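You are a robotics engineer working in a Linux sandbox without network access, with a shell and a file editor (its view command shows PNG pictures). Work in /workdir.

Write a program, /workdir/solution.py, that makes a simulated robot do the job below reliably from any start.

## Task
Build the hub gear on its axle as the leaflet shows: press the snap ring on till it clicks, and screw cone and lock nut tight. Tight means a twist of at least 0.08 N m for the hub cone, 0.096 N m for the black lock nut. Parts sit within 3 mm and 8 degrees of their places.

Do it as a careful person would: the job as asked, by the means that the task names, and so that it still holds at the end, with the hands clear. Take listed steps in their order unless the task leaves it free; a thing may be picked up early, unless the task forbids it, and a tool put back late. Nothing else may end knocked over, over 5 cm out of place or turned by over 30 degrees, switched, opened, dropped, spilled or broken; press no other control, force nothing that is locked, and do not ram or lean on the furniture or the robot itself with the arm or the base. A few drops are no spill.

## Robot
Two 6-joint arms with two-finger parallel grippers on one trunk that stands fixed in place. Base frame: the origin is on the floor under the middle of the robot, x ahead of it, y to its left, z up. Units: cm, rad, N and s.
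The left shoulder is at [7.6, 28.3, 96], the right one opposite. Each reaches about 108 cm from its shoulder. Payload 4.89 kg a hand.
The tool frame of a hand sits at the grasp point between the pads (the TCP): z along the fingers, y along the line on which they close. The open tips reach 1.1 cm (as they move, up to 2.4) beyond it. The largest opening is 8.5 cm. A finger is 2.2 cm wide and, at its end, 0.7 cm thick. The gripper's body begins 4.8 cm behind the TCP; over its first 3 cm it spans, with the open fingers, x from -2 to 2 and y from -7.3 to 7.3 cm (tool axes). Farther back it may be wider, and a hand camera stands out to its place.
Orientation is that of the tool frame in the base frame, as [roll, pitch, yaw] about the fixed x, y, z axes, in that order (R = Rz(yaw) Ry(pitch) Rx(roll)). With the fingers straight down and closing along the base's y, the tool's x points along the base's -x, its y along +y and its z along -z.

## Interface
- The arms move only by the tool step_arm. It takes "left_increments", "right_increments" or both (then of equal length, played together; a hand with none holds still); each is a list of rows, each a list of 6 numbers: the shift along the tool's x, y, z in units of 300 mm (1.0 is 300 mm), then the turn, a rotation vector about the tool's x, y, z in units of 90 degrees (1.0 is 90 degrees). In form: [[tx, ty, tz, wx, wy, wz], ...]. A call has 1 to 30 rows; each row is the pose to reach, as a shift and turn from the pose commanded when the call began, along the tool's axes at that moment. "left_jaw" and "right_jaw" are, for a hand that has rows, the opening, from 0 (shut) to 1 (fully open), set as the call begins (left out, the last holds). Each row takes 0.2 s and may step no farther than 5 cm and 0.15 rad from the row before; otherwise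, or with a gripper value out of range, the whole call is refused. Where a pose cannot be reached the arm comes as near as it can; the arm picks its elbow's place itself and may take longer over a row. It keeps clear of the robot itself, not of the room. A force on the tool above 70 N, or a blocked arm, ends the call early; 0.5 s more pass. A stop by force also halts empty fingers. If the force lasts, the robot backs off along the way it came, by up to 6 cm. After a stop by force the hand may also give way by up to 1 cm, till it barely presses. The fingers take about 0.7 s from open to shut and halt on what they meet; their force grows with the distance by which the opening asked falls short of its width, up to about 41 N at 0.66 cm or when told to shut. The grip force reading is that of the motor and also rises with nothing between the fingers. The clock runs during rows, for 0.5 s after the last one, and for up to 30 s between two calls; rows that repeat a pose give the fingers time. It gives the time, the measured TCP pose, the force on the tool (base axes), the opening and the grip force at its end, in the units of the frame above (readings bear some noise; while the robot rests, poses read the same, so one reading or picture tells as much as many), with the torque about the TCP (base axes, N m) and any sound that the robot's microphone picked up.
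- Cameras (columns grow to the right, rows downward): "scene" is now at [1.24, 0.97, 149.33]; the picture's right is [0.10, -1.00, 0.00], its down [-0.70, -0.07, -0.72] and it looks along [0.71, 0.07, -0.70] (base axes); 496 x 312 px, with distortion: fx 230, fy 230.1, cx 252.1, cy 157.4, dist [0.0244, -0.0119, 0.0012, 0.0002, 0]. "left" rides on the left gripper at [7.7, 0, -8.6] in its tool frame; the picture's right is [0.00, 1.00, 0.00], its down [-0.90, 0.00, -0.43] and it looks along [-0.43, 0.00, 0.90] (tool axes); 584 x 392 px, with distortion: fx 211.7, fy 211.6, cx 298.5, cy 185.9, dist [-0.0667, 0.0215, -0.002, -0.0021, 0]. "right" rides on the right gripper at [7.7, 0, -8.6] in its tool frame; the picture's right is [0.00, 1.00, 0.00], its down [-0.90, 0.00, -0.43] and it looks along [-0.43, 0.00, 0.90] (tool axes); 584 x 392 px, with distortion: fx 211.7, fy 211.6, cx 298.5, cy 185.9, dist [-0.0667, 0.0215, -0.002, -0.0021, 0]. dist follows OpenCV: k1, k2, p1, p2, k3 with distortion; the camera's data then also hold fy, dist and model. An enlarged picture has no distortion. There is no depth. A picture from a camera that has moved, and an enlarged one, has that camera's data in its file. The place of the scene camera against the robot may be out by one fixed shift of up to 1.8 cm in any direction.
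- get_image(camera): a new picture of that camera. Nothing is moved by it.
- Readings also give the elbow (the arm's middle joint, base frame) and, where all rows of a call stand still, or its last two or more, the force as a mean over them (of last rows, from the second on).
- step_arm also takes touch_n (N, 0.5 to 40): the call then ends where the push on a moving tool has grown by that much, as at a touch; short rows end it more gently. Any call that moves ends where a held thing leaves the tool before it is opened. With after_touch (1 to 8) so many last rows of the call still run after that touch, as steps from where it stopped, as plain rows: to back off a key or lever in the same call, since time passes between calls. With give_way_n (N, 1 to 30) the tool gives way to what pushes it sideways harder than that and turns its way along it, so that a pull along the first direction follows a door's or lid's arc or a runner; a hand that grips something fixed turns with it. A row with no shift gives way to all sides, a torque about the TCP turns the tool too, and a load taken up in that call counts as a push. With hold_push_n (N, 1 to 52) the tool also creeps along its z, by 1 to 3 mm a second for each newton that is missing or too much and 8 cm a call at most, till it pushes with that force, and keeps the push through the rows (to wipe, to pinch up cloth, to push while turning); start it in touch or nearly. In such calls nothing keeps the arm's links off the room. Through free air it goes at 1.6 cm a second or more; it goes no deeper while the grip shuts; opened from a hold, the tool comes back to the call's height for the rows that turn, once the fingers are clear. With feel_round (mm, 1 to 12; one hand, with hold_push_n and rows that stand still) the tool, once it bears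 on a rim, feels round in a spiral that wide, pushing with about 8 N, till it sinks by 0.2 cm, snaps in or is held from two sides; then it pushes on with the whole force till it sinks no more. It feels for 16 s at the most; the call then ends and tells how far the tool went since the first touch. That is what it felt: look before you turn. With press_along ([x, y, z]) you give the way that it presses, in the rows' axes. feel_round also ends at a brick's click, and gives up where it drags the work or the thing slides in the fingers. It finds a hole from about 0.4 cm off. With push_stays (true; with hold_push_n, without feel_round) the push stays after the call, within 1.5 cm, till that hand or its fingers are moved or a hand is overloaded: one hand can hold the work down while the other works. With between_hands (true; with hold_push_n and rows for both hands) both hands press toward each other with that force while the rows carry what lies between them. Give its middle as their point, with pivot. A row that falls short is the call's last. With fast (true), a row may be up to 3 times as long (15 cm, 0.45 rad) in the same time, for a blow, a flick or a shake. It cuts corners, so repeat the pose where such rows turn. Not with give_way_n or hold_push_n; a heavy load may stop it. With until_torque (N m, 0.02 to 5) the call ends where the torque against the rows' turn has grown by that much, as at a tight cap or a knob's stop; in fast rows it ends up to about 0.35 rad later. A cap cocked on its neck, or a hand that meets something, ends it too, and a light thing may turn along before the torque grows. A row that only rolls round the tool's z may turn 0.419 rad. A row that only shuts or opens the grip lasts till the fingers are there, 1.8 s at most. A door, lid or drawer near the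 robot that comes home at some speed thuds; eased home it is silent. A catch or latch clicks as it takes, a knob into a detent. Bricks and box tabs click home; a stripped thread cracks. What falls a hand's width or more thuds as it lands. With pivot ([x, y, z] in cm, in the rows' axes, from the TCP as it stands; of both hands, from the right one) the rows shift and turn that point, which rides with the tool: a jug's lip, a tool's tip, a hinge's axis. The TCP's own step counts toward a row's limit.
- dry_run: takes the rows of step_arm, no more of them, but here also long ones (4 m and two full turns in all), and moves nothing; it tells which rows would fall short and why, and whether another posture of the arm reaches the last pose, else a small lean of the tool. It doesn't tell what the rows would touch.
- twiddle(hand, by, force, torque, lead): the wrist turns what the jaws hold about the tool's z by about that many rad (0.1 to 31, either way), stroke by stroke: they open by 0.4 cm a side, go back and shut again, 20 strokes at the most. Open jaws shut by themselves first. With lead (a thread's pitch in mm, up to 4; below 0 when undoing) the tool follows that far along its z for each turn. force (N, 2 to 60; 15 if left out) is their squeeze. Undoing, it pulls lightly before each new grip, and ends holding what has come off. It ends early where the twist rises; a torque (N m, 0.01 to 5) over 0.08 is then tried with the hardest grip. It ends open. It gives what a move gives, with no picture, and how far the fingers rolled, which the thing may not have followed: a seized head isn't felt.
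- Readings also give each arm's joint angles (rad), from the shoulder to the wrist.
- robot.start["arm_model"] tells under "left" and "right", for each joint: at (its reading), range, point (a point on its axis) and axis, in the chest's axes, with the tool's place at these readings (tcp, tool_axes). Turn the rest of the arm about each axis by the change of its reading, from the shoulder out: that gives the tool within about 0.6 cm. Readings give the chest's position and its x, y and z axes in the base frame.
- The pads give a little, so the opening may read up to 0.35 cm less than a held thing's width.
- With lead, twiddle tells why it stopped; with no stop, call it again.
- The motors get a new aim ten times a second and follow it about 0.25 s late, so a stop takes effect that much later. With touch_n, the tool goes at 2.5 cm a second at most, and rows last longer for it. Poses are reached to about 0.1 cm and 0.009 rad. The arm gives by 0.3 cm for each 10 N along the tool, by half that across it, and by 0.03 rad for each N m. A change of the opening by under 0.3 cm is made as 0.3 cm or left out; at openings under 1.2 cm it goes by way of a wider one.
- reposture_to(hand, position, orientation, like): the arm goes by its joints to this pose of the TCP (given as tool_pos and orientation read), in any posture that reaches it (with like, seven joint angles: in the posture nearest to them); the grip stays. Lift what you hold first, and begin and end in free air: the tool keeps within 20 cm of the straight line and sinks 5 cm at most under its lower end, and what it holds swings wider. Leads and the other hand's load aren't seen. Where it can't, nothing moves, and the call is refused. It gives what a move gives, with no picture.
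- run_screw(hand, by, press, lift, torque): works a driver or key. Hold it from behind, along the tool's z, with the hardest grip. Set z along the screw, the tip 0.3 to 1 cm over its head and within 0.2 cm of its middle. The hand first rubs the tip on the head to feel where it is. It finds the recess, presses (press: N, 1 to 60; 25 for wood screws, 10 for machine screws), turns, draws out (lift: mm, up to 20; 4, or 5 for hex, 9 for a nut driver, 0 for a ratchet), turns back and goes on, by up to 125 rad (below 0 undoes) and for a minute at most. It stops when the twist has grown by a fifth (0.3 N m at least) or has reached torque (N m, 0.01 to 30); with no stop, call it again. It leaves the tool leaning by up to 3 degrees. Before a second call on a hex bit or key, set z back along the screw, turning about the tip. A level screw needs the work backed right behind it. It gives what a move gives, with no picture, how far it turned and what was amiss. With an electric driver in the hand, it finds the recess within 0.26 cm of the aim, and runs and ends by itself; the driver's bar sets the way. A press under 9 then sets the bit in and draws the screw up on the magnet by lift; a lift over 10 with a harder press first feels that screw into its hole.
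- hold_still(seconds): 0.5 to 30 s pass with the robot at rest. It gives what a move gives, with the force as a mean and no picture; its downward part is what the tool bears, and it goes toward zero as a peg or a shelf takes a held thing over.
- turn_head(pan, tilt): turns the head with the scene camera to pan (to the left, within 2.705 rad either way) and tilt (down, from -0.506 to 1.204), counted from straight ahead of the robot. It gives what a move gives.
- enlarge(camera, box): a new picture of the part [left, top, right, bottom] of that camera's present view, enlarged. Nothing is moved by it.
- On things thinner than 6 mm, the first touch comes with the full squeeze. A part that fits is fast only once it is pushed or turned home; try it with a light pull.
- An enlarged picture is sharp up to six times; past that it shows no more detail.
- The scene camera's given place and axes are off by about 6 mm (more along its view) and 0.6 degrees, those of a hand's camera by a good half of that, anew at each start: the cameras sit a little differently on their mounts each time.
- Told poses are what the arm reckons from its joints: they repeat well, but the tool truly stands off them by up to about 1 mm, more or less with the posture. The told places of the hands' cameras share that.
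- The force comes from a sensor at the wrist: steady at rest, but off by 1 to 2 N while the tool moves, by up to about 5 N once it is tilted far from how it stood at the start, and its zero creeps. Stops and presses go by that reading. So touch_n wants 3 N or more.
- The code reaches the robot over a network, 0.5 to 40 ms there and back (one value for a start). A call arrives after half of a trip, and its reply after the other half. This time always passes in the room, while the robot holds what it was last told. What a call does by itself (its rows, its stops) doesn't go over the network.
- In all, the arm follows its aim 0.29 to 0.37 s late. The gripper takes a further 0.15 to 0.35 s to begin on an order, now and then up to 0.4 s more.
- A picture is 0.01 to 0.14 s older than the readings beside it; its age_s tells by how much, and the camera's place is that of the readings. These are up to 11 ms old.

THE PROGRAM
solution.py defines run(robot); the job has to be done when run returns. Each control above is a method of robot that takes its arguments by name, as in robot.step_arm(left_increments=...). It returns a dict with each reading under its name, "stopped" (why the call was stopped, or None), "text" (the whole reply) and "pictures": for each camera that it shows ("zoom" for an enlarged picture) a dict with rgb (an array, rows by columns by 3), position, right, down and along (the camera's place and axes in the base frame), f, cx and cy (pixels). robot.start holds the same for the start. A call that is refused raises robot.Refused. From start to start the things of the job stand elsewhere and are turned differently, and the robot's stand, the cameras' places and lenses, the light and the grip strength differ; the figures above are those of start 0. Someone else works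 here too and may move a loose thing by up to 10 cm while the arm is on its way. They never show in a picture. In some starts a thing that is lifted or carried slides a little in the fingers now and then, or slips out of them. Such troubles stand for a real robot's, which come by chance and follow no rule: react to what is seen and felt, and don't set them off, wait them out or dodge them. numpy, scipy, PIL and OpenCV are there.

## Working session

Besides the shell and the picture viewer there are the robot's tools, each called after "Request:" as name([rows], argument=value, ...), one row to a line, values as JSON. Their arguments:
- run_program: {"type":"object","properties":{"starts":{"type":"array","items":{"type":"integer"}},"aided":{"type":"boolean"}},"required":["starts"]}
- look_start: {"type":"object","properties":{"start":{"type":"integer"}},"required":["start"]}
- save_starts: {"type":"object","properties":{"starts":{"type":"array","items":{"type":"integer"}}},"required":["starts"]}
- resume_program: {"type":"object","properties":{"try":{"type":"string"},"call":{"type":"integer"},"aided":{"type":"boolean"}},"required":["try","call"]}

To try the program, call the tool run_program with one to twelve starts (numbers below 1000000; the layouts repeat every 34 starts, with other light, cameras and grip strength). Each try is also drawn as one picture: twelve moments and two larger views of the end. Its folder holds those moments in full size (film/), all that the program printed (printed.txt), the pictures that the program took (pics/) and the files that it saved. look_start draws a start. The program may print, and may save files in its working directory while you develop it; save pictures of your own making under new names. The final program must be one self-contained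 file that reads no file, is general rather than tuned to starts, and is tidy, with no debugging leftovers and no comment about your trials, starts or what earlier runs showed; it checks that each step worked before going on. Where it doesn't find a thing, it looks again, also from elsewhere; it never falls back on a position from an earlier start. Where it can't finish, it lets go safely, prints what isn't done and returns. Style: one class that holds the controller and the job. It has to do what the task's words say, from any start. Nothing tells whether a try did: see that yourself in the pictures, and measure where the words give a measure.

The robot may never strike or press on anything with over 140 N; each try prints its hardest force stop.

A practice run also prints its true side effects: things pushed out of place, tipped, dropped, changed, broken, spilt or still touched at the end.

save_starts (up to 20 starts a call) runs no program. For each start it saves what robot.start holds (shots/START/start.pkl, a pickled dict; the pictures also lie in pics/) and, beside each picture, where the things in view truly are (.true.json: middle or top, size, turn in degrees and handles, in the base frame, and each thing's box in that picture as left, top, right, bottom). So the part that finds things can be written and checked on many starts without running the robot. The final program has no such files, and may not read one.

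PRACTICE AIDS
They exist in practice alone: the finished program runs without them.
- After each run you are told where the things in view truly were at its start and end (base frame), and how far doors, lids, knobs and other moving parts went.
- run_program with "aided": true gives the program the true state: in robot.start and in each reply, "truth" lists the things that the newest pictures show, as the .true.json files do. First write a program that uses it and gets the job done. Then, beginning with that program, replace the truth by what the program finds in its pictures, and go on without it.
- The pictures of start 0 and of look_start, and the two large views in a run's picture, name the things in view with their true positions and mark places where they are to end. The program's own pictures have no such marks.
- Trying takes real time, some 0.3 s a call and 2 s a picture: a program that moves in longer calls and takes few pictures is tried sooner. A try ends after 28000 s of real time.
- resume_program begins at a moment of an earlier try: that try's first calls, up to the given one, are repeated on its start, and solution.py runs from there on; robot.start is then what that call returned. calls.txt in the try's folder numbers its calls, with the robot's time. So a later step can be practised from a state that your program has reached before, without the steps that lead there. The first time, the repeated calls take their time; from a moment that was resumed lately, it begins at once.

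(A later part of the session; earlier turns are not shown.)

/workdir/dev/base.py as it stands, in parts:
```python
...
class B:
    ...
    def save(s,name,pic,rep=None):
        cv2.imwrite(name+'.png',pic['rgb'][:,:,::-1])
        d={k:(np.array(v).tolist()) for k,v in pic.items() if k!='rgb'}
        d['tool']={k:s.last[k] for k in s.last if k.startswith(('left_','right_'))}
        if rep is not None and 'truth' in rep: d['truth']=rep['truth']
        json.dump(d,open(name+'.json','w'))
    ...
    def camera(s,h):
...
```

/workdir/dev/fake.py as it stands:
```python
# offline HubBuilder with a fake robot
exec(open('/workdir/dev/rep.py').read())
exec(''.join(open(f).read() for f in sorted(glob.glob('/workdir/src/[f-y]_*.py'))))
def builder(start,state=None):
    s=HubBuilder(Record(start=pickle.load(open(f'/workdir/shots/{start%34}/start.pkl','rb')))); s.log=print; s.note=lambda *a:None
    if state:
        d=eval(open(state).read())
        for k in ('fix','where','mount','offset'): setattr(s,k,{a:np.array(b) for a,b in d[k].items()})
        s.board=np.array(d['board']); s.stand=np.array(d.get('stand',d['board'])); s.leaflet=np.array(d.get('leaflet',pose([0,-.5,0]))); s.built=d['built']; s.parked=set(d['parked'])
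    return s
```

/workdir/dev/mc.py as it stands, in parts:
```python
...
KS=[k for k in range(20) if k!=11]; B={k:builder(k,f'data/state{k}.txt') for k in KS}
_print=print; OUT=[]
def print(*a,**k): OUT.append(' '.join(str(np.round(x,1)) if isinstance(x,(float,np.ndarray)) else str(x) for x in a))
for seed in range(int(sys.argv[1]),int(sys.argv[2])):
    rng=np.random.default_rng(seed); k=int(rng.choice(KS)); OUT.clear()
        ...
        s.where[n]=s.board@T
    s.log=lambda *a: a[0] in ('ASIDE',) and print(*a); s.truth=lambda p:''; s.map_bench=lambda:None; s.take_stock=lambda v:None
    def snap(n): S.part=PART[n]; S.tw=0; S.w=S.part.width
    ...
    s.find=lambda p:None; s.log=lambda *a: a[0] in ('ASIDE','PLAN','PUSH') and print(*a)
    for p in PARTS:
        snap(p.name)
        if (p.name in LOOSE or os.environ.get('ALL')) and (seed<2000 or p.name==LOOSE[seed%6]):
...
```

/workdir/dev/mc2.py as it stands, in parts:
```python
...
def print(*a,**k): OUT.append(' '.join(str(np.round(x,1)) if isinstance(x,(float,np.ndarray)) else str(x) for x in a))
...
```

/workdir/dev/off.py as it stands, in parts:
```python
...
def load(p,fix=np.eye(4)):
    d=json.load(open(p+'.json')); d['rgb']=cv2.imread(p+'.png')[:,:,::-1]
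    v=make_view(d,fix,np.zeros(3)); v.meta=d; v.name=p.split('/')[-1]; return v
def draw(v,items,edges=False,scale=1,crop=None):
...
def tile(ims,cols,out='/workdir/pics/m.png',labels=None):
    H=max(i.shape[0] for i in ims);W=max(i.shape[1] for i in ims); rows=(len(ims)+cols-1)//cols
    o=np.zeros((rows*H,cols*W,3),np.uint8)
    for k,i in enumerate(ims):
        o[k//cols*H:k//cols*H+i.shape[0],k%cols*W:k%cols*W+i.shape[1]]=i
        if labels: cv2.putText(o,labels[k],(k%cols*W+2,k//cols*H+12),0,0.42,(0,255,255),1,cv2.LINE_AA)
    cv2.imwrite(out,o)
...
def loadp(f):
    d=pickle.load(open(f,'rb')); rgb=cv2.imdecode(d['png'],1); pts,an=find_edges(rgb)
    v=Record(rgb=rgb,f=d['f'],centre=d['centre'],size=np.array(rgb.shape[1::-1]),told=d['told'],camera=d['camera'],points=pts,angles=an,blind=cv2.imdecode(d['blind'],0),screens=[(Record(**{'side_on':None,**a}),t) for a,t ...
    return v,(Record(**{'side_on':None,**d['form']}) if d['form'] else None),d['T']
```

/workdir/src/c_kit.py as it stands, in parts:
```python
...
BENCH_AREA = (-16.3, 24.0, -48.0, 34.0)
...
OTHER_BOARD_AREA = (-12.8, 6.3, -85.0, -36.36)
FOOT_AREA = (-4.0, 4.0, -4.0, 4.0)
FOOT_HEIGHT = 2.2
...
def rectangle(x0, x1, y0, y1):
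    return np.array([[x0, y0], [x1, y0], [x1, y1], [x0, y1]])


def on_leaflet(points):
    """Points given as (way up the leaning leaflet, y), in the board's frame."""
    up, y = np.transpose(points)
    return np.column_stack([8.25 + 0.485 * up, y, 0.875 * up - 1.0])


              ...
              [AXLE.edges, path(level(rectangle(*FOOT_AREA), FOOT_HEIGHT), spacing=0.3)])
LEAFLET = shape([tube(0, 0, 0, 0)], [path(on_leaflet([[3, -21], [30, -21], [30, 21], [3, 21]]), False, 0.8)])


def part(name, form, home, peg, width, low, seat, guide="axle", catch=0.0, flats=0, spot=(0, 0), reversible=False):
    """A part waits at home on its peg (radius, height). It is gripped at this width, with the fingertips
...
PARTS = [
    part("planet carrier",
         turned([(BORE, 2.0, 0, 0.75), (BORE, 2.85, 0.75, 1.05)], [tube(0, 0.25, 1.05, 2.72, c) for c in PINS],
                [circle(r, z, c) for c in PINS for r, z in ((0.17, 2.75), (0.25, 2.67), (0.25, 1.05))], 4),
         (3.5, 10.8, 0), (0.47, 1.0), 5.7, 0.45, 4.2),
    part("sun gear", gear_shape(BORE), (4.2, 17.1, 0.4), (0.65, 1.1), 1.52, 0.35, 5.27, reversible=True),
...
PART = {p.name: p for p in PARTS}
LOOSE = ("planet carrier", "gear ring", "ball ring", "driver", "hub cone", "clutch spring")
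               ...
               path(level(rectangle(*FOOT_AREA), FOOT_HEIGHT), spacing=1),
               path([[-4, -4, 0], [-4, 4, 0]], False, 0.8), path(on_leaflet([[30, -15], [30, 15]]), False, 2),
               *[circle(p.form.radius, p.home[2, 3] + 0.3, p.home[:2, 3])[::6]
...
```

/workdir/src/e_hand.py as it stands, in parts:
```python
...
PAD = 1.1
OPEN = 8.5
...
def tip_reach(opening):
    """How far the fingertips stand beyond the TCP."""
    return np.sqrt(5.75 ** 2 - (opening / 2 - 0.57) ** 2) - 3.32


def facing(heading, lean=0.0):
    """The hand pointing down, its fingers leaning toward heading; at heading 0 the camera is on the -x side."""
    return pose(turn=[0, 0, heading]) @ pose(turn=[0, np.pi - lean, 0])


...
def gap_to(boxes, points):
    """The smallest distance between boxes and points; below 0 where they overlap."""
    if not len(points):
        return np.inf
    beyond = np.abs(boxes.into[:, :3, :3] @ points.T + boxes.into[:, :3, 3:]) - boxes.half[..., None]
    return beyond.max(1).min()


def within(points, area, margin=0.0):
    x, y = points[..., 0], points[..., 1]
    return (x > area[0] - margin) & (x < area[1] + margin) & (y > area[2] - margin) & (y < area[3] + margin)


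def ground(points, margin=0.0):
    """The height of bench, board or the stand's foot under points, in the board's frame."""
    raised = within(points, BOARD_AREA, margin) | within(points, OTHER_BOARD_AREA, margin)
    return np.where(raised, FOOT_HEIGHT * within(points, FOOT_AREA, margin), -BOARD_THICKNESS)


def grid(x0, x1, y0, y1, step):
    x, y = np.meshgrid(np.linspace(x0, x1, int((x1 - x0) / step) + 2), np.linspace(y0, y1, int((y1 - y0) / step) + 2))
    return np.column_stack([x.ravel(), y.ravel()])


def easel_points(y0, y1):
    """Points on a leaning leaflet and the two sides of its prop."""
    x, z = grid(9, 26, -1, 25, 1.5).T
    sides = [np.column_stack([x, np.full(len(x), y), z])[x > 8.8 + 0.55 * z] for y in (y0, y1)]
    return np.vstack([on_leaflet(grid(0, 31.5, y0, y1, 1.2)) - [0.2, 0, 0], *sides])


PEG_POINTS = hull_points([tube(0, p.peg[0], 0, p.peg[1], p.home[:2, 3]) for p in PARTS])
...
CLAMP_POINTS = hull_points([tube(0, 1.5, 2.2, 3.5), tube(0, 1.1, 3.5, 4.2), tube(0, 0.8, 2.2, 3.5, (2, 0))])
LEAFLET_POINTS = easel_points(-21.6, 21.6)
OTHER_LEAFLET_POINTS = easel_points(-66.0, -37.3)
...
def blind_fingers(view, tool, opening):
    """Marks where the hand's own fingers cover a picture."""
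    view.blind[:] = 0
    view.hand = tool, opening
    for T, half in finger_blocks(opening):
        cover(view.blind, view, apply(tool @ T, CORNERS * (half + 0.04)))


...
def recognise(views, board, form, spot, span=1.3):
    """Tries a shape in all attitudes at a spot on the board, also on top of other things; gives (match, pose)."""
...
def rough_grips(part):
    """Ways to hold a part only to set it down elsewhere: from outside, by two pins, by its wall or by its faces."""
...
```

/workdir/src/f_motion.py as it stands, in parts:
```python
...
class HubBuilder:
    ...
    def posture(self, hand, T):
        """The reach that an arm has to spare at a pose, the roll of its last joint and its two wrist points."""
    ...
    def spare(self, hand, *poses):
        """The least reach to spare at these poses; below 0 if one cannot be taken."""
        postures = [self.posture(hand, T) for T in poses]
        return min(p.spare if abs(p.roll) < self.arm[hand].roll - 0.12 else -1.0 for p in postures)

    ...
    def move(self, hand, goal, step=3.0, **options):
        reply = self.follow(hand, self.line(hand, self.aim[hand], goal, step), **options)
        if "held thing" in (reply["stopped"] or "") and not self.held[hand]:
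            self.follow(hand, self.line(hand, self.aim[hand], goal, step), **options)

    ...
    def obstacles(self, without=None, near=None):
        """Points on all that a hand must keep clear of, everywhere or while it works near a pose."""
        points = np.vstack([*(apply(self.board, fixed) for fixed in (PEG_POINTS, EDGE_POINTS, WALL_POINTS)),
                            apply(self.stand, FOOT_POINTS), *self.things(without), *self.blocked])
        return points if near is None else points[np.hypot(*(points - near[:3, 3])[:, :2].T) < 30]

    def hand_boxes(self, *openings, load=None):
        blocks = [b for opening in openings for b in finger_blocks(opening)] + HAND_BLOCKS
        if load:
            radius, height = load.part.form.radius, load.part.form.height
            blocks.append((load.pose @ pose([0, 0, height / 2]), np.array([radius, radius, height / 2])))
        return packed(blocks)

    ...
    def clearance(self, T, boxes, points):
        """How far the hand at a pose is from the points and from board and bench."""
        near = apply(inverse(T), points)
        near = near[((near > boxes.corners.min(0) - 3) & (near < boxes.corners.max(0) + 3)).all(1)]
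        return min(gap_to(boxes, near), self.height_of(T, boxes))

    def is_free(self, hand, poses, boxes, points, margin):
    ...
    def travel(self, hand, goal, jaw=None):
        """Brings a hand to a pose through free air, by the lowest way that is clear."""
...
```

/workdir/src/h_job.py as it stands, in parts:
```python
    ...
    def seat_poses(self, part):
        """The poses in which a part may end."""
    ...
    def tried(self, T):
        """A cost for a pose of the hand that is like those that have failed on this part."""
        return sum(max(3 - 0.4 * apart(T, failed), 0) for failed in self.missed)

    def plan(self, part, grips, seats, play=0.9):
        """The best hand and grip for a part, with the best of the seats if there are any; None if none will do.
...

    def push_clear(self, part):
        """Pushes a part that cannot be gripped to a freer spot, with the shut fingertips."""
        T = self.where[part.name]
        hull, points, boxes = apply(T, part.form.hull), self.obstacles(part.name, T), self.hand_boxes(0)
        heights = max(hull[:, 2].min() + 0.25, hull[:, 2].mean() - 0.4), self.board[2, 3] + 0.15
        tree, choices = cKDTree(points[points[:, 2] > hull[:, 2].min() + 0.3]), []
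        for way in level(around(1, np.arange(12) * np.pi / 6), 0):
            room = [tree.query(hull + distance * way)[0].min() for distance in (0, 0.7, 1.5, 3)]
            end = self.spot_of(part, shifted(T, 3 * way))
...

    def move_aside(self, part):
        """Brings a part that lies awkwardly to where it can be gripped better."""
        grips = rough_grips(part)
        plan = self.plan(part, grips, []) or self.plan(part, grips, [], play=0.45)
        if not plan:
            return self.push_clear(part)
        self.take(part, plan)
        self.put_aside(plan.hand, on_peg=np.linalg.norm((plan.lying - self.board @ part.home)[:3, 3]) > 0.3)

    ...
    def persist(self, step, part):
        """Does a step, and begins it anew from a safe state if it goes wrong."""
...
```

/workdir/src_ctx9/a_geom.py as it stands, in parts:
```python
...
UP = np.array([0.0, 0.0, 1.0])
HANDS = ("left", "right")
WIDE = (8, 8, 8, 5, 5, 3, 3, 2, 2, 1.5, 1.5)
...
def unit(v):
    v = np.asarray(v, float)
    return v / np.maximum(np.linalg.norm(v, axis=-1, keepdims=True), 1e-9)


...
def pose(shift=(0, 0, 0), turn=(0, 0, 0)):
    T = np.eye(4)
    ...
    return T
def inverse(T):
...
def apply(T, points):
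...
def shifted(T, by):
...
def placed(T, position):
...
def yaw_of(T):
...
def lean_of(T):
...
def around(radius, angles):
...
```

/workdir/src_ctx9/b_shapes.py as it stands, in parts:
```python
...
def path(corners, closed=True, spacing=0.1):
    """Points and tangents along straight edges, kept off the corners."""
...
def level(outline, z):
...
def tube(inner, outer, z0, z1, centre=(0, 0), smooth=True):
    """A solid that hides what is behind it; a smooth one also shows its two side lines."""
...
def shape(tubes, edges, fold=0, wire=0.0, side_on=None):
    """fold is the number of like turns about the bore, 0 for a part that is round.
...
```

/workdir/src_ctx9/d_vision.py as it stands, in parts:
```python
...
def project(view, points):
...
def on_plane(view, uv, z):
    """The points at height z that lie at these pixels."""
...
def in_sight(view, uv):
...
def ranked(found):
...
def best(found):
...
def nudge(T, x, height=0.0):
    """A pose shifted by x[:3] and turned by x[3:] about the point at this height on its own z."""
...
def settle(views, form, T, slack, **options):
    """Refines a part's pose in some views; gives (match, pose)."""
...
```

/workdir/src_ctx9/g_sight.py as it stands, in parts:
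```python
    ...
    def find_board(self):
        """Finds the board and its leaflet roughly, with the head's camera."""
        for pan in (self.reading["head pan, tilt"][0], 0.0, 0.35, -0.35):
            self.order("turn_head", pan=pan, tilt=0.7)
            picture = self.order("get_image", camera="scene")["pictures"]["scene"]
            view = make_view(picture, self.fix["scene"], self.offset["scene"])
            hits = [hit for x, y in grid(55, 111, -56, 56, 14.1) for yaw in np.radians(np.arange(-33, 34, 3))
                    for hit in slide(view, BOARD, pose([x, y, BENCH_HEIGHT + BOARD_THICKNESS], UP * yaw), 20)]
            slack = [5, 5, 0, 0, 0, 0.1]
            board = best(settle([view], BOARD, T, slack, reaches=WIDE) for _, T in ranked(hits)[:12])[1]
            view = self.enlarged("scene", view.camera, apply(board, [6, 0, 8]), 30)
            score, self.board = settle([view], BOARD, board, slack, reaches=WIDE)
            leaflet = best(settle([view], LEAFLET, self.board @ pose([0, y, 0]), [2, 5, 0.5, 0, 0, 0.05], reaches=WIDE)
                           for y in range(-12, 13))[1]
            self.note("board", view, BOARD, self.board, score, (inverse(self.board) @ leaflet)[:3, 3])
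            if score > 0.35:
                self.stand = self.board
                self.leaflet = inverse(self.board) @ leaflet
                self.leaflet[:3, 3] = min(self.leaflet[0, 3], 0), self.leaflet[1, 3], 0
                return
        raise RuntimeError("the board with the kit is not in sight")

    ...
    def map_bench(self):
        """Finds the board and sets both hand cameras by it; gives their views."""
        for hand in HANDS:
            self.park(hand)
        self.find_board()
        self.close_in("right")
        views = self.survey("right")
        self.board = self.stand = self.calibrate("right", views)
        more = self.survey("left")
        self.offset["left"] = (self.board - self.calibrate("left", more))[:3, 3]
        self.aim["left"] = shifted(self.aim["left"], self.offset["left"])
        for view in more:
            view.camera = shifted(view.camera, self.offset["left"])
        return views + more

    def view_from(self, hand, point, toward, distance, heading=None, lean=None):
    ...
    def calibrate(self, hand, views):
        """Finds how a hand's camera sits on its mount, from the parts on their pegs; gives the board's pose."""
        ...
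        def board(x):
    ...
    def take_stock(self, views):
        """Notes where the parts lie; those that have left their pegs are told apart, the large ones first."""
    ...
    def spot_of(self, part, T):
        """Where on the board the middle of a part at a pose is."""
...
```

```bash
cd /workdir && cat > dev/t.py <<'EOF'
exec(open('/workdir/dev/fake.py').read())
def ol(points,z0):
    up,y=np.transpose(points); return np.column_stack([9.31+.577*z0+.5*up,y,z0+.866*up])
for d in sorted(glob.glob('/workdir/runs/026_*'))[:7]:
    k=int(d.split('start')[1])
    st=sorted(glob.glob(d+'/state_*.txt'),key=lambda f:int(f.split('_')[-1][:-4]))[0]
    s=builder(k,st); ib=inverse(s.board)
    V=[loadp(f)[0] for f in sorted(glob.glob(d+'/*_tile.pkl'))]
    R=[]
    for z0,w in product((-1,-.9,-.8,-.7,-.6,-.5),(20.8,20.9,21.0)):
        L=shape([tube(0,0,0,0)],[path(ol([[0,-w],[29.7,-w],[29.7,w],[0,w]],z0),True,.8)])
        sc,T=settle(V,L,s.board@pose([0,-.4,0]),[1,1,0,0,0,.03],reaches=(30,30,15,*WIDE))
        R.append((sc,(z0,w,(ib@T)[:2,3].round(2),round(yaw_of(ib@T),3))))
    print(k%34,*['%.2f %s'%r for r in ranked(R)[:3]])
EOF
cd dev && python3 t.py
```

```text
2 0.06 (-0.7, 21.0, array([ 0.05, -0.39]), np.float64(-0.0)) 0.06 (-0.6, 21.0, array([-0.05, -0.38]), np.float64(-0.001)) 0.05 (-0.8, 21.0, array([-0.03, -0.4 ]), np.float64(0.0))
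3 0.06 (-0.8, 21.0, array([-0.03, -0.39]), np.float64(-0.002)) 0.06 (-0.9, 21.0, array([ 0.07, -0.39]), np.float64(-0.001)) 0.06 (-0.7, 21.0, array([ 0.04, -0.39]), np.float64(-0.001))
5 0.05 (-0.7, 21.0, array([ 0.02, -0.43]), np.float64(-0.001)) 0.05 (-0.6, 21.0, array([-0.08, -0.41]), np.float64(-0.002)) 0.04 (-0.5, 21.0, array([-0.17, -0.38]), np.float64(-0.003))
7 0.03 (-0.7, 20.8, array([ 0.71, -0.58]), np.float64(0.011)) 0.03 (-0.7, 20.9, array([ 0.72, -0.68]), np.float64(0.011)) 0.03 (-0.5, 21.0, array([ 0.53, -0.78]), np.float64(0.011))
8 0.05 (-0.7, 21.0, array([ 0.04, -0.41]), np.float64(-0.001)) 0.05 (-0.8, 21.0, array([-0.03, -0.4 ]), np.float64(-0.001)) 0.05 (-0.9, 21.0, array([ 0.05, -0.4 ]), np.float64(-0.002))
9 0.05 (-0.7, 21.0, array([ 0.03, -0.39]), np.float64(-0.002)) 0.05 (-0.6, 21.0, array([-0.06, -0.39]), np.float64(-0.003)) 0.05 (-0.8, 21.0, array([-0.04, -0.39]), np.float64(-0.003))
11 0.02 (-0.6, 21.0, array([ 0.44, -0.38]), np.float64(-0.003)) 0.02 (-0.5, 21.0, array([ 0.36, -0.4 ]), np.float64(-0.003)) 0.02 (-0.7, 21.0, array([ 0.52, -0.39]), np.float64(-0.003))
```

```bash
cd /workdir && cat > dev/replay.py <<'EOF'
exec(open('/workdir/dev/fake.py').read())
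TRUE={20:(77.35,1.4,1),21:(86.7,-3.3,-9),22:(75.75,23.75,13),23:(89.25,16.1,14),24:(87.65,9.7,6),25:(88.2,-3.2,2),26:(90.8,13.9,8),27:(76.15,1.2,2),28:(76.3,-7.25,-6),29:(83.28,-5.5,0)}
def ol(points,z0=-.75):
    up,y=np.transpose(points); return np.column_stack([9.31+.577*z0+.5*up,y,z0+.866*up])
for k in map(int,sys.argv[1:]):
    d=f'/workdir/runs/027_start{k}'; s=builder(k); s.log=lambda *a:None
    x,y,a=TRUE[k]; s.board=s.stand=pose([x,y,75.2],UP*np.radians(a))
    fs=sorted(glob.glob(d+'/pics/*_zoom.json'))[2:32]
    V=[load(f[:-5]) for f in fs]; side=np.array([apply(inverse(s.board),on_plane(v,v.size/2,75.2))[1] for v in V])
    n=np.flatnonzero(side>0)[0]
    for hand,W in (('right',V[:n]),('left',V[n:n+14])):
        for v in W: blind_fingers(v,v.told@inverse(s.mount[hand]),OPEN)
        b=s.calibrate(hand,W)
        if hand=='right': s.board=s.stand=b
        else:
            s.offset['left']=(s.board-b)[:3,3]
            for v in W: v.camera=shifted(v.camera,s.offset['left'])
    ib=inverse(s.board); L=shape([tube(0,0,0,0)],[path(ol([[0,-21],[29.7,-21],[29.7,21],[0,21]]),True,.8)])
    T=settle(V,L,s.board@pose([0,-.4,0]),[1,1,0,0,0,.03],reaches=(30,30,15,*WIDE))[1]
    s.leaflet=pose([0,-.4,0]); s.take_stock(V[:n+14])
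    print(k,s.board[:3,3].round(2),(ib@T)[:2,3].round(2),round(yaw_of(ib@T),3),{n:s.spot_of(PART[n],s.where[n]).round(0).tolist() for n in LOOSE if n in s.where},flush=True)
    open(f'/workdir/data/state{k}.txt','w').write(repr(dict(**{n:{a:b.tolist() for a,b in getattr(s,n).items()} for n in ('fix','where','mount','offset')},board=s.board.tolist(),leaflet=s.leaflet.tolist(),built=[],parked=[])))
EOF
(timeout 550 python3 dev/replay.py 29 20 21 22 23 > /tmp/a.txt 2>&1 & timeout 550 python3 dev/replay.py 24 25 26 27 28 > /tmp/b.txt 2>&1; wait); cat /tmp/a.txt /tmp/b.txt | cut -c1-260
```

```text
29 [83.25 -5.52 75.13] [ 0.08 -0.43] -0.001 {'planet carrier': [4.0, 11.0], 'gear ring': [11.0, 26.0], 'ball ring': [-10.0, 1.0], 'driver': [4.0, -32.0], 'hub cone': [12.0, -28.0], 'clutch spring': [5.0, 29.0]}
20 [77.29  1.46 75.11] [ 0.68 -0.22] -0.013 {'planet carrier': [4.0, 11.0], 'gear ring': [11.0, 30.0], 'ball ring': [3.0, -10.0], 'driver': [3.0, -28.0], 'hub cone': [12.0, -29.0], 'clutch spring': [-14.0, -1.0]}
21 [86.69 -3.29 75.18] [ 0.09 -0.39] -0.003 {'planet carrier': [4.0, 11.0], 'gear ring': [-1.0, 31.0], 'ball ring': [3.0, -10.0], 'driver': [11.0, -26.0], 'hub cone': [-5.0, -35.0], 'clutch spring': [-8.0, -1.0]}
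22 [75.87 23.69 75.17] [ 0.76 -0.08] -0.016 {'planet carrier': [3.0, 11.0], 'gear ring': [18.0, -23.0], 'ball ring': [-9.0, -3.0], 'driver': [3.0, -28.0], 'hub cone': [2.0, -13.0], 'clutch spring': [2.0, 33.0]}
23 [89.24 16.11 75.15] [ 0.68 -0.39] 0.012 {'planet carrier': [3.0, 11.0], 'gear ring': [3.0, 26.0], 'ball ring': [3.0, -10.0], 'driver': [10.0, -30.0], 'hub cone': [-15.0, -13.0], 'clutch spring': [-12.0, 30.0]}
24 [87.71  9.67 75.18] [ 0.06 -0.4 ] 0.001 {'planet carrier': [11.0, 26.0], 'gear ring': [3.0, 26.0], 'ball ring': [3.0, -10.0], 'driver': [11.0, -27.0], 'hub cone': [-12.0, -2.0], 'clutch spring': [-15.0, 17.0]}
25 [88.15 -3.2  75.15] [ 0.24 -0.49] 0.013 {'planet carrier': [3.0, 11.0], 'gear ring': [11.0, 28.0], 'ball ring': [3.0, -10.0], 'driver': [11.0, -32.0], 'hub cone': [7.0, -25.0], 'clutch spring': [-11.0, 5.0]}
26 [90.83 13.86 75.1 ] [ 0.04 -0.42] 0.004 {'planet carrier': [4.0, 11.0], 'gear ring': [10.0, 27.0], 'ball ring': [3.0, -10.0], 'driver': [10.0, -28.0], 'hub cone': [4.0, -31.0], 'clutch spring': [-12.0, 29.0]}
27 [76.19  1.23 75.22] [ 0.3  -0.38] 0.017 {'planet carrier': [4.0, 11.0], 'gear ring': [8.0, 28.0], 'ball ring': [3.0, -10.0], 'driver': [-3.0, -32.0], 'hub cone': [11.0, -32.0], 'clutch spring': [-15.0, -2.0]}
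28 [76.23 -7.3  75.15] [ 0.01 -0.42] 0.002 {'planet carrier': [-0.0, 30.0], 'gear ring': [-14.0, 31.0], 'ball ring': [3.0, -10.0], 'driver': [9.0, -30.0], 'hub cone': [-13.0, -14.0], 'clutch spring': [2.0, 21.0]}
```

```bash
cd /workdir && python3 - <<'EOF'
def sub(p,old,new):
    s=open(p).read(); assert s.count(old)==1,(p,old,s.count(old)); open(p,'w').write(s.replace(old,new))
sub('src/c_kit.py',"np.column_stack([8.25 + 0.485 * up, y, 0.875 * up - 1.0])","np.column_stack([8.88 + 0.5 * up, y, 0.866 * up - 0.75])")
sub('src/c_kit.py',"""LEAFLET = shape([tube(0, 0, 0, 0)], [path(on_leaflet([[3, -21], [30, -21], [30, 21], [3, 21]]), False, 0.8)])
""","""LEAFLET = shape([tube(0, 0, 0, 0)], [path(on_leaflet([[3, -21], [29.7, -21], [29.7, 21], [3, 21]]), False, 0.8)])
LEAFLET_FOOT = shape([tube(0, 0, 0, 0)], [path(on_leaflet([[7, -y], [up, -y], [up, y], [7, y]]), False, 0.4)
                                          for up, y in ((0, 21), (0.8, 20.2))])
""")
sub('src/c_kit.py',"[[30, -15], [30, 15]]","[[29.7, -15], [29.7, 15]]")
sub('src/e_hand.py',"""    x, z = grid(9, 26, -1, 25, 1.5).T
    sides = [np.column_stack([x, np.full(len(x), y), z])[x > 8.8 + 0.55 * z] for y in (y0, y1)]
    return np.vstack([on_leaflet(grid(0, 31.5, y0, y1, 1.2)) - [0.2, 0, 0], *sides])
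""","""    x, z = grid(9, 26, -1, 25, 1.5).T
    sides = [np.column_stack([x, np.full(len(x), y), z])[x > 9.3 + 0.58 * z] for y in (y0, y1)]
    face = np.vstack([grid(0, 4, y0, y1, 0.4), grid(5, 31, y0, y1, 1.2)])
    return np.vstack([on_leaflet(face) - np.outer(np.interp(face[:, 0], [4, 12], [0.1, 0.6]), [1, 0, 0]), *sides])
""")
sub('src/g_sight.py',"""                self.leaflet = inverse(self.board) @ leaflet
                self.leaflet[:3, 3] = min(self.leaflet[0, 3], 0), self.leaflet[1, 3], 0
""","""                self.leaflet = pose([0, (inverse(self.board) @ leaflet)[1, 3], 0])
""")
sub('src/g_sight.py',"""        return views + more
""","""        self.find_leaflet(views + more)
        return views + more

    def find_leaflet(self, views):
        \"\"\"Corrects the leaflet's pose by its lower edges and the frame that is printed along them.\"\"\"
        rough = self.board @ self.leaflet
        edges = apply(rough, LEAFLET_FOOT.edges[:, :3])
        views = [view for view in views if in_sight(view, project(view, edges)).mean() > 0.15]
        score, T = best(settle(views, LEAFLET_FOOT, rough @ pose([x, y, 0]), [1, 1, 0, 0, 0, 0.03], reaches=(16, *WIDE))
                        for x, y in grid(0, 0.8, -0.9, 0.5, 0.5))
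        self.log("leaflet", score, len(views), (inverse(self.board) @ T)[:2, 3], yaw_of(inverse(self.board) @ T))
        if score > 0.3:
            self.leaflet = inverse(self.board) @ T
""")
EOF
cat > dev/t.py <<'EOF'
exec(open('/workdir/dev/fake.py').read())
ims=[]
for d in sorted(glob.glob('/workdir/runs/026_*')):
    k=int(d.split('start')[1])
    st=sorted(glob.glob(d+'/state_*.txt'),key=lambda f:int(f.split('_')[-1][:-4]))[0]
    s=builder(k,st); s.leaflet=pose([0,s.leaflet[1,3],0]); t0=time.time()
    V=[loadp(f)[0] for f in sorted(glob.glob(d+'/*_tile.pkl'))]
    print(k%34,end=' '); t0=time.time(); s.find_leaflet(V)
    P=apply(s.board,[9,-21,0]); v=min(V,key=lambda v:np.linalg.norm((project(v,P)-v.size/2)/v.size)+2*(1-unit(v.camera[:3,3]-P)[2]))
    if k%34 in (2,7,19): ims.append(draw(v,[(LEAFLET_FOOT,s.board@s.leaflet)],scale=1.01))
print(time.time()-t0)
tile(ims,3)
EOF
cd dev && python3 t.py
```

```text
2 leaflet 0.3469780877252038 7 [ 0.088 -0.438] 5.65351586140843e-06
3 leaflet 0.38363520636585213 7 [ 0.081 -0.403] -0.0014692014002866544
5 leaflet 0.3679982870935238 7 [ 0.047 -0.429] -0.0007832952714176608
7 leaflet 0.42727917144758837 7 [0.805 0.149] 0.005132342812173865
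8 leaflet 0.31726826685153614 6 [ 0.019 -0.392] 0.0033535874419930705
9 leaflet 0.3680418123792276 6 [ 0.01  -0.423] 0.002084766182388618
11 leaflet 0.4161120935994206 5 [0.557 0.472] -0.0037612765692995056
13 leaflet 0.32875118973050105 6 [ 0.07  -0.381] -0.0011954638699754447
15 leaflet 0.39094363635955864 5 [ 0.065 -0.4  ] -0.0032060610255006667
17 leaflet 0.3862952614626995 6 [ 0.042 -0.346] -0.00041606095069192
19 leaflet 0.3808826837068385 4 [ 0.461 -0.018] 0.016918336249768875
4 leaflet 0.42673118224862394 5 [ 0.061 -0.406] -0.0007657131685119364
0.5607690811157227
```

View /workdir/pics/m.png

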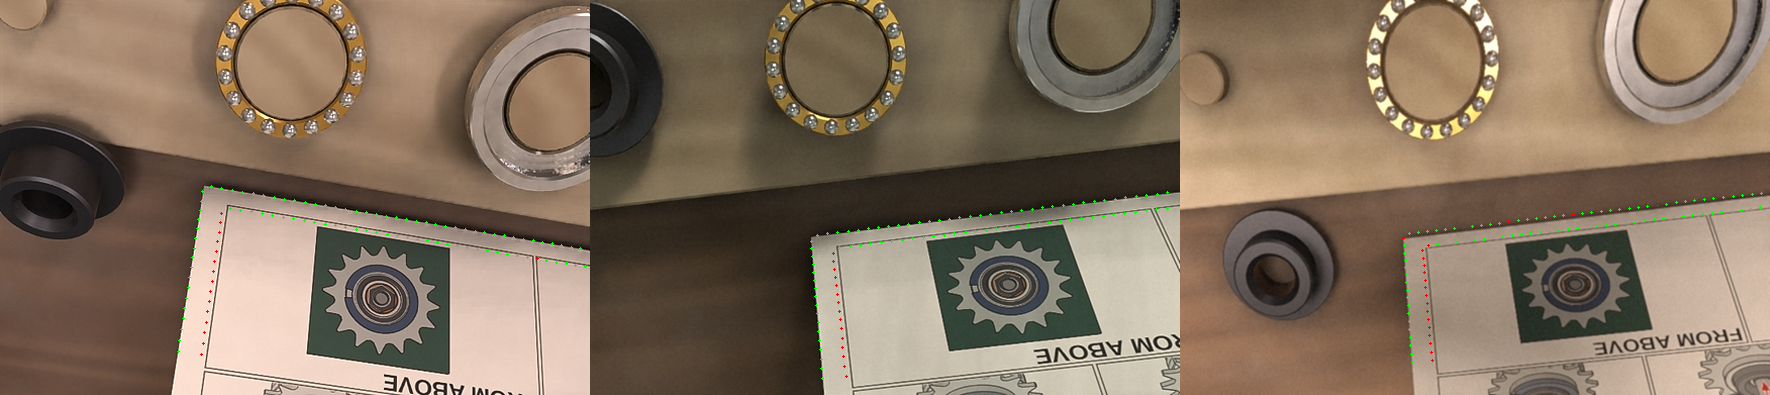

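```bash
cd /workdir && sed -i 's/for up, y in ((0, 21), (0.8, 20.2))/for up, y in ((0, 21), (0.7, 20))/' src/c_kit.py && sed -i 's/easel_points(-21.6, 21.6)/easel_points(-21.3, 21.3)/' src/e_hand.py && cd dev && python3 t.py | cut -c1-90 && cat > g29.py <<'EOF'
exec(open('/workdir/dev/fake.py').read())
s=builder(29,'/workdir/data/state29.txt'); s.leaflet=pose([.06,-.42,0])
p=PART['hub cone']
for q in PARTS[:PARTS.index(p)]: s.where[q.name]=s.seat_poses(q)[0]; s.built.append(q.name)
if not os.path.exists('/workdir/data/cone29.npy'):
    V=[load('/workdir/runs/027_start29/pics/%d_zoom'%n,s.fix['right']) for n in (672,674,678)]
    sc,T=recognise(V,s.board,p.form,np.array([8.4,2.])); print(sc); np.save('/workdir/data/cone29.npy',T)
    tile([draw(v,[(p.form,T)],crop=300) for v in V],3)
T=np.load('/workdir/data/cone29.npy'); s.where[p.name]=T
EOF
cat > t.py <<'EOF'
exec(open('/workdir/dev/g29.py').read())
ib=inverse(s.board); print(ib@T); H=apply(ib@T,p.form.hull); print(H.min(0),H.max(0),(H[:,0]-9.37-.577*H[:,2]).max())
t0=time.time()
print('rough',bool(s.plan(p,rough_grips(p),[])),bool(s.plan(p,rough_grips(p),[],.45)),time.time()-t0)
s.travel=s.move=lambda *a,**k:None
try: s.push_clear(p)
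except RuntimeError as e: print(e)
print(time.time()-t0)
EOF
python3 t.py
```

```text
2 leaflet 0.482632414405008 7 [ 0.094 -0.411] 0.000635926913349188
3 leaflet 0.4762797556217667 7 [ 0.098 -0.4  ] 0.0003230679363138979
5 leaflet 0.46639813099531796 7 [ 0.069 -0.414] 0.0009008946398170693
7 leaflet 0.514446696989225 7 [0.821 0.157] 0.006738850766426972
8 leaflet 0.4730056523444431 6 [ 0.091 -0.401] -0.0005712019053331628
9 leaflet 0.5534349857042568 5 [ 0.085 -0.393] -0.0008833637069714606
11 leaflet 0.5539072007295516 4 [0.563 0.496] -0.002749161846163188
13 leaflet 0.4555029052634144 6 [ 0.07  -0.367] -0.0013621362622918136
15 leaflet 0.5559193775930918 5 [ 0.085 -0.383] -0.002013057702290168
17 leaflet 0.4741457794390209 5 [ 0.061 -0.367] 0.0007383001406999995
19 leaflet 0.505252521360418 4 [ 0.515 -0.045] 0.020590098661389836
4 leaflet 0.5664942706478848 5 [ 0.077 -0.384] 0.0001704642886110876
0.5245800018310547
0.5486047285077835
[[-0.419 -0.094 -0.903  8.977]
 [-0.189  0.982 -0.014  0.726]
 [ 0.888  0.164 -0.429  0.448]
 [ 0.     0.     0.     1.   ]]
[ 7.372 -0.534 -0.976] [9.296 1.959 1.358] 0.20600730805779632
rough False False 1.9974396228790283
the hub cone lies out of reach
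5.584033727645874
```

```bash
cd /workdir && sed -i 's/np.column_stack(\[8.88 + 0.5 \* up, y, 0.866 \* up - 0.75\])/np.column_stack([8.92 + 0.5 * up, y, 0.866 * up - 0.68])/' src/c_kit.py && cd dev && cat > t.py <<'EOF'
exec(open('/workdir/dev/g29.py').read())
ib=inverse(s.board)
points,boxes=s.obstacles(p.name,T),s.hand_boxes(0)
R=[]
for hand in HANDS:
  for lx,ly,h in product(range(-20,41,5),range(-50,51,10),range(-180,180,15)):
    rot=s.board@pose(turn=[np.radians(ly),-np.radians(lx),0])@facing(np.radians(h))
    for sgn in (1,-1):
        P=[placed(rot,apply(s.board,[8.2,.7+sgn*y,z]))@pose([0,0,-tip_reach(0)]) for y,z in ((-2.6,.7),(0,.7))]
        sp=s.spare(hand,*P)
        if sp<.2: continue
        c=min(s.clearance(Q,boxes,points) for Q in P)
        w=min(np.linalg.norm(points[:,None]-s.posture(hand,Q).wrists,axis=2).min() for Q in P) if c>-.5 else 0
        R.append((c,(hand,lx,ly,h,sgn,round(sp,1),round(w,1))))
print(len(R))
for r in ranked(R)[:30]: print('%.2f'%r[0],*r[1])
EOF
python3 t.py
```

```text
5995
0.25 left 5 -30 15 -1 2.8 14.2
0.21 left 10 -40 30 -1 5.6 14.5
0.21 left 5 -20 -105 -1 1.2 15.3
0.21 left 5 -20 -30 -1 1.2 15.3
0.21 left 5 -20 75 -1 1.2 15.3
0.20 right 0 20 -60 1 2.6 13.3
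0.20 right 0 10 -60 1 1.0 13.9
0.19 right 10 50 -30 1 8.9 12.7
0.19 left 5 -40 30 -1 4.0 12.9
0.17 left 5 -40 15 -1 4.0 12.9
0.17 left 10 -20 -105 -1 3.1 15.9
0.17 left 10 -20 75 -1 3.1 15.9
0.17 right 0 10 45 1 1.0 13.9
0.17 left 10 -50 30 -1 6.1 12.3
0.16 right 5 40 -15 1 6.8 12.9
0.16 left 10 -40 15 -1 5.6 14.5
0.16 left 15 -50 30 -1 7.3 10.9
0.16 right 10 50 -45 1 8.9 12.7
0.15 left 0 -30 -45 -1 0.9 12.4
0.15 left 5 -30 -60 -1 2.8 14.2
0.15 left 5 -30 -45 -1 2.8 14.2
0.15 left 5 -30 105 -1 2.8 14.2
0.15 left 5 -30 120 -1 2.8 14.2
0.15 left 5 -30 135 -1 2.8 14.2
0.15 left 5 -30 -75 -1 2.8 14.2
0.14 left 5 -30 0 -1 2.8 14.2
0.14 left 10 -50 45 -1 6.1 12.3
0.14 left 10 -40 60 -1 5.6 14.5
0.13 left 5 -40 60 -1 4.0 12.9
0.13 right 0 20 -45 -1 1.7 13.4
```

```bash
cd /workdir && python3 - <<'EOF'
def sub(p,old,new):
    s=open(p).read(); assert s.count(old)==1,(p,old,s.count(old)); open(p,'w').write(s.replace(old,new))
p='src/h_job.py'; s=open(p).read()
old=s[s.index("    def push_clear(self, part):"):s.index("    def move_aside(self, part):")]
new='''    def pushes(self, part, points):
        """The level shifts that would bring a part to a freer spot, each with what it gains."""
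        T = self.where[part.name]
        hull, found = apply(T, part.form.hull), []
        tree = cKDTree(points[points[:, 2] > hull[:, 2].min() + 0.3])
        for way, length in product(level(around(1, yaw_of(self.board) + np.arange(12) * np.pi / 6), 0), (3, 7)):
            room = [tree.query(hull + distance * way)[0].min() for distance in np.arange(0, length, 0.7)]
            end = self.spot_of(part, shifted(T, length * way))
            if (min(room) > min(room[0] - 0.15, 0.5) and within(end, BENCH_AREA, -part.form.radius)
                    and ground(end) <= ground(self.spot_of(part, T)) and not self.under_leaflet(end)):
                gain = min(room[-1], 3) - way @ self.board[:3, 0] + 0.5 * min(np.hypot(*end), 13) - 0.1 * length
                found.append((gain, length * way))
        return found

    def under_leaflet(self, spot):
        return within(apply(inverse(self.leaflet), [*spot, 0]), LEAFLET_AREA)

    def plan_push(self, part):
        """The best hand, pose and shift to push a part with the shut fingertips."""
        T = self.where[part.name]
        hull, points, boxes = apply(T, part.form.hull), self.obstacles(part.name, T), self.hand_boxes(0)
        heights = max(hull[:, 2].min() + 0.25, hull[:, 2].mean() - 0.4), self.board[2, 3] + 0.15
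        pushes, choices = self.pushes(part, points), []
        for hand, z, tool in product(HANDS, heights, pushing_poses()):
            tool = shifted(tool, [*hull[:, :2].mean(0), z])
            if self.spare(hand, tool) > 0.3 and self.is_free(hand, [tool], boxes, points, 0.05):
                ease = 2 * lean_of(tool) - abs(z - heights[0]) - self.tried(tool)
                choices += [(gain + ease + abs(unit(by) @ tool[:3, 1]), (hand, tool, by)) for gain, by in pushes]
        for _, (hand, tool, by) in ranked(choices):
            start = tool
            while gap_to(boxes, apply(inverse(start), np.vstack([hull, hull - 1.5 * UP]))) < 0.2:
                start = shifted(start, -0.3 * unit(by))
            poses = [shifted(start, step) for step in (3 * UP, *np.outer(np.linspace(0, 1, 6), by), by + 3 * UP)]
            if self.spare(hand, *poses) > 0.3 and self.is_free(hand, poses, boxes, points, 0.05):
                self.missed.append(tool)
                return hand, start, by
        raise RuntimeError(f"the {part.name} lies out of reach")

    def push_clear(self, part):
        """Pushes a part that cannot be gripped to a freer spot."""
        T, (hand, start, by) = self.where[part.name], self.plan_push(part)
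        self.log("PUSH", hand, 180 - np.degrees(lean_of(start)), by @ self.board[:3, :3])
        self.travel(hand, shifted(start, 3 * UP), jaw=0.01)
        self.move(hand, start, step=0.5, touch_n=6)
        self.move(hand, shifted(self.aim[hand], by), step=0.3, touch_n=10)
        self.where[part.name], self.way = shifted(T, 0.9 * (self.tool(hand) - start)[:3, 3]), [T]
        self.move(hand, shifted(self.aim[hand], 3 * UP - 0.2 * by), step=0.8)

'''
sub(p,old,new)
sub('src/c_kit.py',"FOOT_AREA = (","LEAFLET_AREA = (9.8, 26.0, -21.0, 21.0)\nFOOT_AREA = (")
open('src/e_hand.py','a').write('''

@cache
def pushing_poses():
    """The shut hand leaning and turned in many ways, with the lowest part of its fingertips at the origin."""
    tips, poses = level(rectangle(-PAD, PAD, -0.75, 0.75), tip_reach(0)), []
    for lean, count in ((0, 1), (10, 8), (20, 16), (32, 24), (45, 24), (60, 16)):
        for (x, y), heading in product(around(np.radians(lean), np.arange(count) * 2 * np.pi / count), range(16)):
            T = pose(turn=[x, y, 0]) @ facing(heading * np.pi / 8)
            corners = apply(T, tips)
            middle = np.average(corners, axis=0, weights=np.exp(-1.5 * corners[:, 2]))
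            poses.append(shifted(T, [*-middle[:2], -corners[:, 2].min()]))
    return poses
''')
EOF
cat > dev/groove.py <<'EOF'
src=open('/workdir/dev/mc.py').read()
exec(src[:src.index('for seed in range')])
body=src[src.index("    s.log=lambda *a: a[0] in ('ASIDE',)"):src.index("    for p in PARTS:\n        snap")]
import textwrap; body=textwrap.dedent(body)
def rest(form,rng,y,dx):
    def drop(T):
        H=apply(T,form.hull); floor=np.maximum(np.where(H[:,0]<7.68,0,-1.2),(H[:,0]-9.31-dx)/.577)
        return shifted(T,UP*(floor-H[:,2]).max())
    mid=UP*form.height/2
    T=drop(pose([8.5,y,0],Rotation.random(random_state=int(rng.integers(1e9))).as_rotvec())@pose(-mid))
    for _ in range(int(rng.choice([150,1500]))):
        U=drop(nudge(T,np.r_[rng.normal(0,.05),0,0,rng.normal(0,.04,3)],form.height/2))
        if apply(U,mid)[2]<apply(T,mid)[2]-1e-3: T=U
    return T
for seed in range(int(sys.argv[1]),int(sys.argv[2])):
    rng=np.random.default_rng(seed); k=int(rng.choice(KS+list(range(20,30)))); OUT.clear()
    s=builder(k,f'data/state{k}.txt'); s.parked=set(); t0=time.time(); S=Record(tw=0,rows=0,calls=0,w=1,slip=set(),part=PARTS[0])
    dx=rng.choice([0,0,.6]); s.stand=s.board; s.leaflet=pose([dx,-.4,0]); s.built=[]
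    s.where={p.name:s.board@p.home for p in PARTS}
    p=PARTS[int(rng.integers(len(PARTS)))]
    for q in PARTS[:PARTS.index(p)]: s.where[q.name]=s.seat_poses(q)[0]; s.built.append(q.name)
    T=s.where[p.name]=s.board@rest(p.form,rng,np.clip(rng.normal(0,7),-19,19),dx)
    exec(body)
    ok='ok'; snap(p.name)
    try: s.persist(s.mount_part,p)
    except RuntimeError as e: ok='FAIL'
    o=' | '.join(OUT).replace(p.name,'').replace(': the  could not be taken to the axle as it lay | ','').replace('the  lies out of reach','OOR')
    import re; o=re.sub(r' (cost|drop|spare) [-\d.]+','',o)
    _print(seed,k,ok,p.name,s.spot_of(p,T).round(1),'%.0f'%np.degrees(lean_of(T)),T[:2,3].round(0),'%.0fs'%(time.time()-t0),'::',o[:int(os.environ.get('W',150))],flush=True)
EOF
(timeout 570 python3 dev/groove.py 0 30 > /tmp/a.txt 2>&1 & timeout 570 python3 dev/groove.py 30 60 > /tmp/b.txt 2>&1; wait); cat /tmp/a.txt /tmp/b.txt | cut -c1-230
```

```text
0 25 FAIL clutch spring [8.4 4.5] 88 [97.  2.] 161s :: PUSH left 45.0 [0. 7. 0.] | PUSH right 45.0 [0. 3. 0.] | PUSH left 10.0 [-0. -3.  0.] | PUSH left 20.0 [0. 3. 0.] | PUSH left 20.0 [0. 3. 0.] | PUSH l
1 14 ok hub sprocket [5.7 2.3] 0 [98. 16.] 13s :: PUSH left 20.0 [0. 3. 0.] | PLAN  left lean 10 gap -0.01
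2 25 FAIL planet gear 1 [ 8.5 -2.9] 98 [97. -5.] 91s :: PUSH right 20.0 [-0. -7.  0.] | PUSH right 45.0 [-0. -3.  0.] | PUSH right 45.0 [-0. -3.  0.] | PUSH right 32.0 [0. 3. 0.] | PUSH right 10.0 [-0. -3. 
3 24 ok planet gear 2 [8.4 2.9] 34 [96. 13.] 23s :: PUSH left 10.0 [0. 7. 0.] | PLAN  left lean 30 gap -0.02
4 22 ok hub cone [ 8.5 11.6] 54 [81. 37.] 3s :: PLAN  left lean 90 gap 0.10 | ASIDE [-10.5  -0.5   0.4] 35.0 125.0 | PLAN  left lean 0 gap 0.21
5 20 ok planet carrier [ 7.4 -1.7] 3 [85. -0.] 2s :: PLAN  right lean 0 gap 0.30
6 13 ok clutch spring [  8.4 -17.9] 91 [92.  0.] 39s :: PUSH left 32.0 [-0. -3.  0.] | PUSH right 10.0 [ 1.5 -2.6  0. ] | PLAN  right lean 45 gap 0.13
30 3 ok hub sprocket [ 7.8 -6.8] 95 [96.  3.] 8s :: PLAN  left lean 60 gap 0.31 | ASIDE [-8.5  0.5  0.6] 10.0 130.0 | PLAN  left lean 5 gap 0.26
31 16 ok clutch spring [8.5 4.2] 179 [86. 20.] 22s :: PUSH left 0.0 [0. 7. 0.] | PLAN  left lean 30 gap -0.00
32 26 FAIL hub cone [ 8.5 -0.2] 50 [100.  15.] 40s :: PUSH left 60.0 [-0. -3.  0.] | : OOR | : OOR | : OOR | : OOR | : OOR | : OOR | : OOR | : OOR | : OOR
33 26 ok gear ring [7.7 4.1] 153 [97. 19.] 2s :: PLAN  left lean 165 gap 0.31 | ASIDE [-8.5  0.5  2.8] 85.0 100.0 | PLAN  left lean 55 gap 0.27
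34 1 FAIL planet gear 1 [ 8.4 18. ] 110 [95. 10.] 103s :: PUSH left 10.0 [-0. -3.  0.] | PUSH left 10.0 [-0. -3.  0.] | PUSH left 20.0 [0. 3. 0.] | PUSH right 45.0 [-0. -3.  0.] | PUSH left 20.0 [0. 3. 0.] | 
35 2 ok snap ring [8.3 8.1] 91 [90. 20.] 2s :: PLAN  left lean 55 gap 0.10
36 12 FAIL clutch [ 8.7 -1.8] 121 [ 83. -17.] 30s :: PUSH right 20.0 [-0. -7.  0.] | PUSH right 20.0 [-0. -3.  0.] | PUSH right 20.0 [-0. -3.  0.] | PUSH right 20.0 [-0. -3.  0.] | PUSH right 20.0 [0. 3.
37 4 ok ball cage [ 7.4 -9.2] 178 [83. 15.] 6s :: PLAN  left lean 0 gap 0.06
38 7 ok carrier plate [7.6 5.3] 13 [ 93. -18.] 6s :: PLAN  right lean 0 gap 0.27
39 29 FAIL planet gear 3 [8.4 1.3] 107 [91. -4.] 119s :: PUSH left 20.0 [0. 7. 0.] | PUSH left 32.0 [0. 3. 0.] | PUSH left 32.0 [0. 3. 0.] | PUSH left 20.0 [0. 3. 0.] | PUSH left 32.0 [0. 3. 0.] | PUSH left 
40 17 ok planet carrier [ 7.6 -5.3] 37 [89. -2.] 2s :: PLAN  left lean 55 gap 0.68
41 20 ok snap ring [ 7.4 -0. ] 26 [85.  2.] 15s :: PLAN  right lean 30 gap 0.02 | ASIDE [ -5.2 -20.9   0.8] 0.0 150.0 | PLAN  right lean 0 gap 0.39
42 2 ok ball cage [7.9 5.3] 140 [90. 17.] 4s :: PLAN  left lean 45 gap 0.05
43 15 ok gear ring [ 7.2 -4.1] 162 [87.  3.] 4s :: PLAN  right lean 165 gap 0.11 | ASIDE [-8.5  2.4  2.8] 90.0 105.0 | PLAN  left lean 55 gap 0.03
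```

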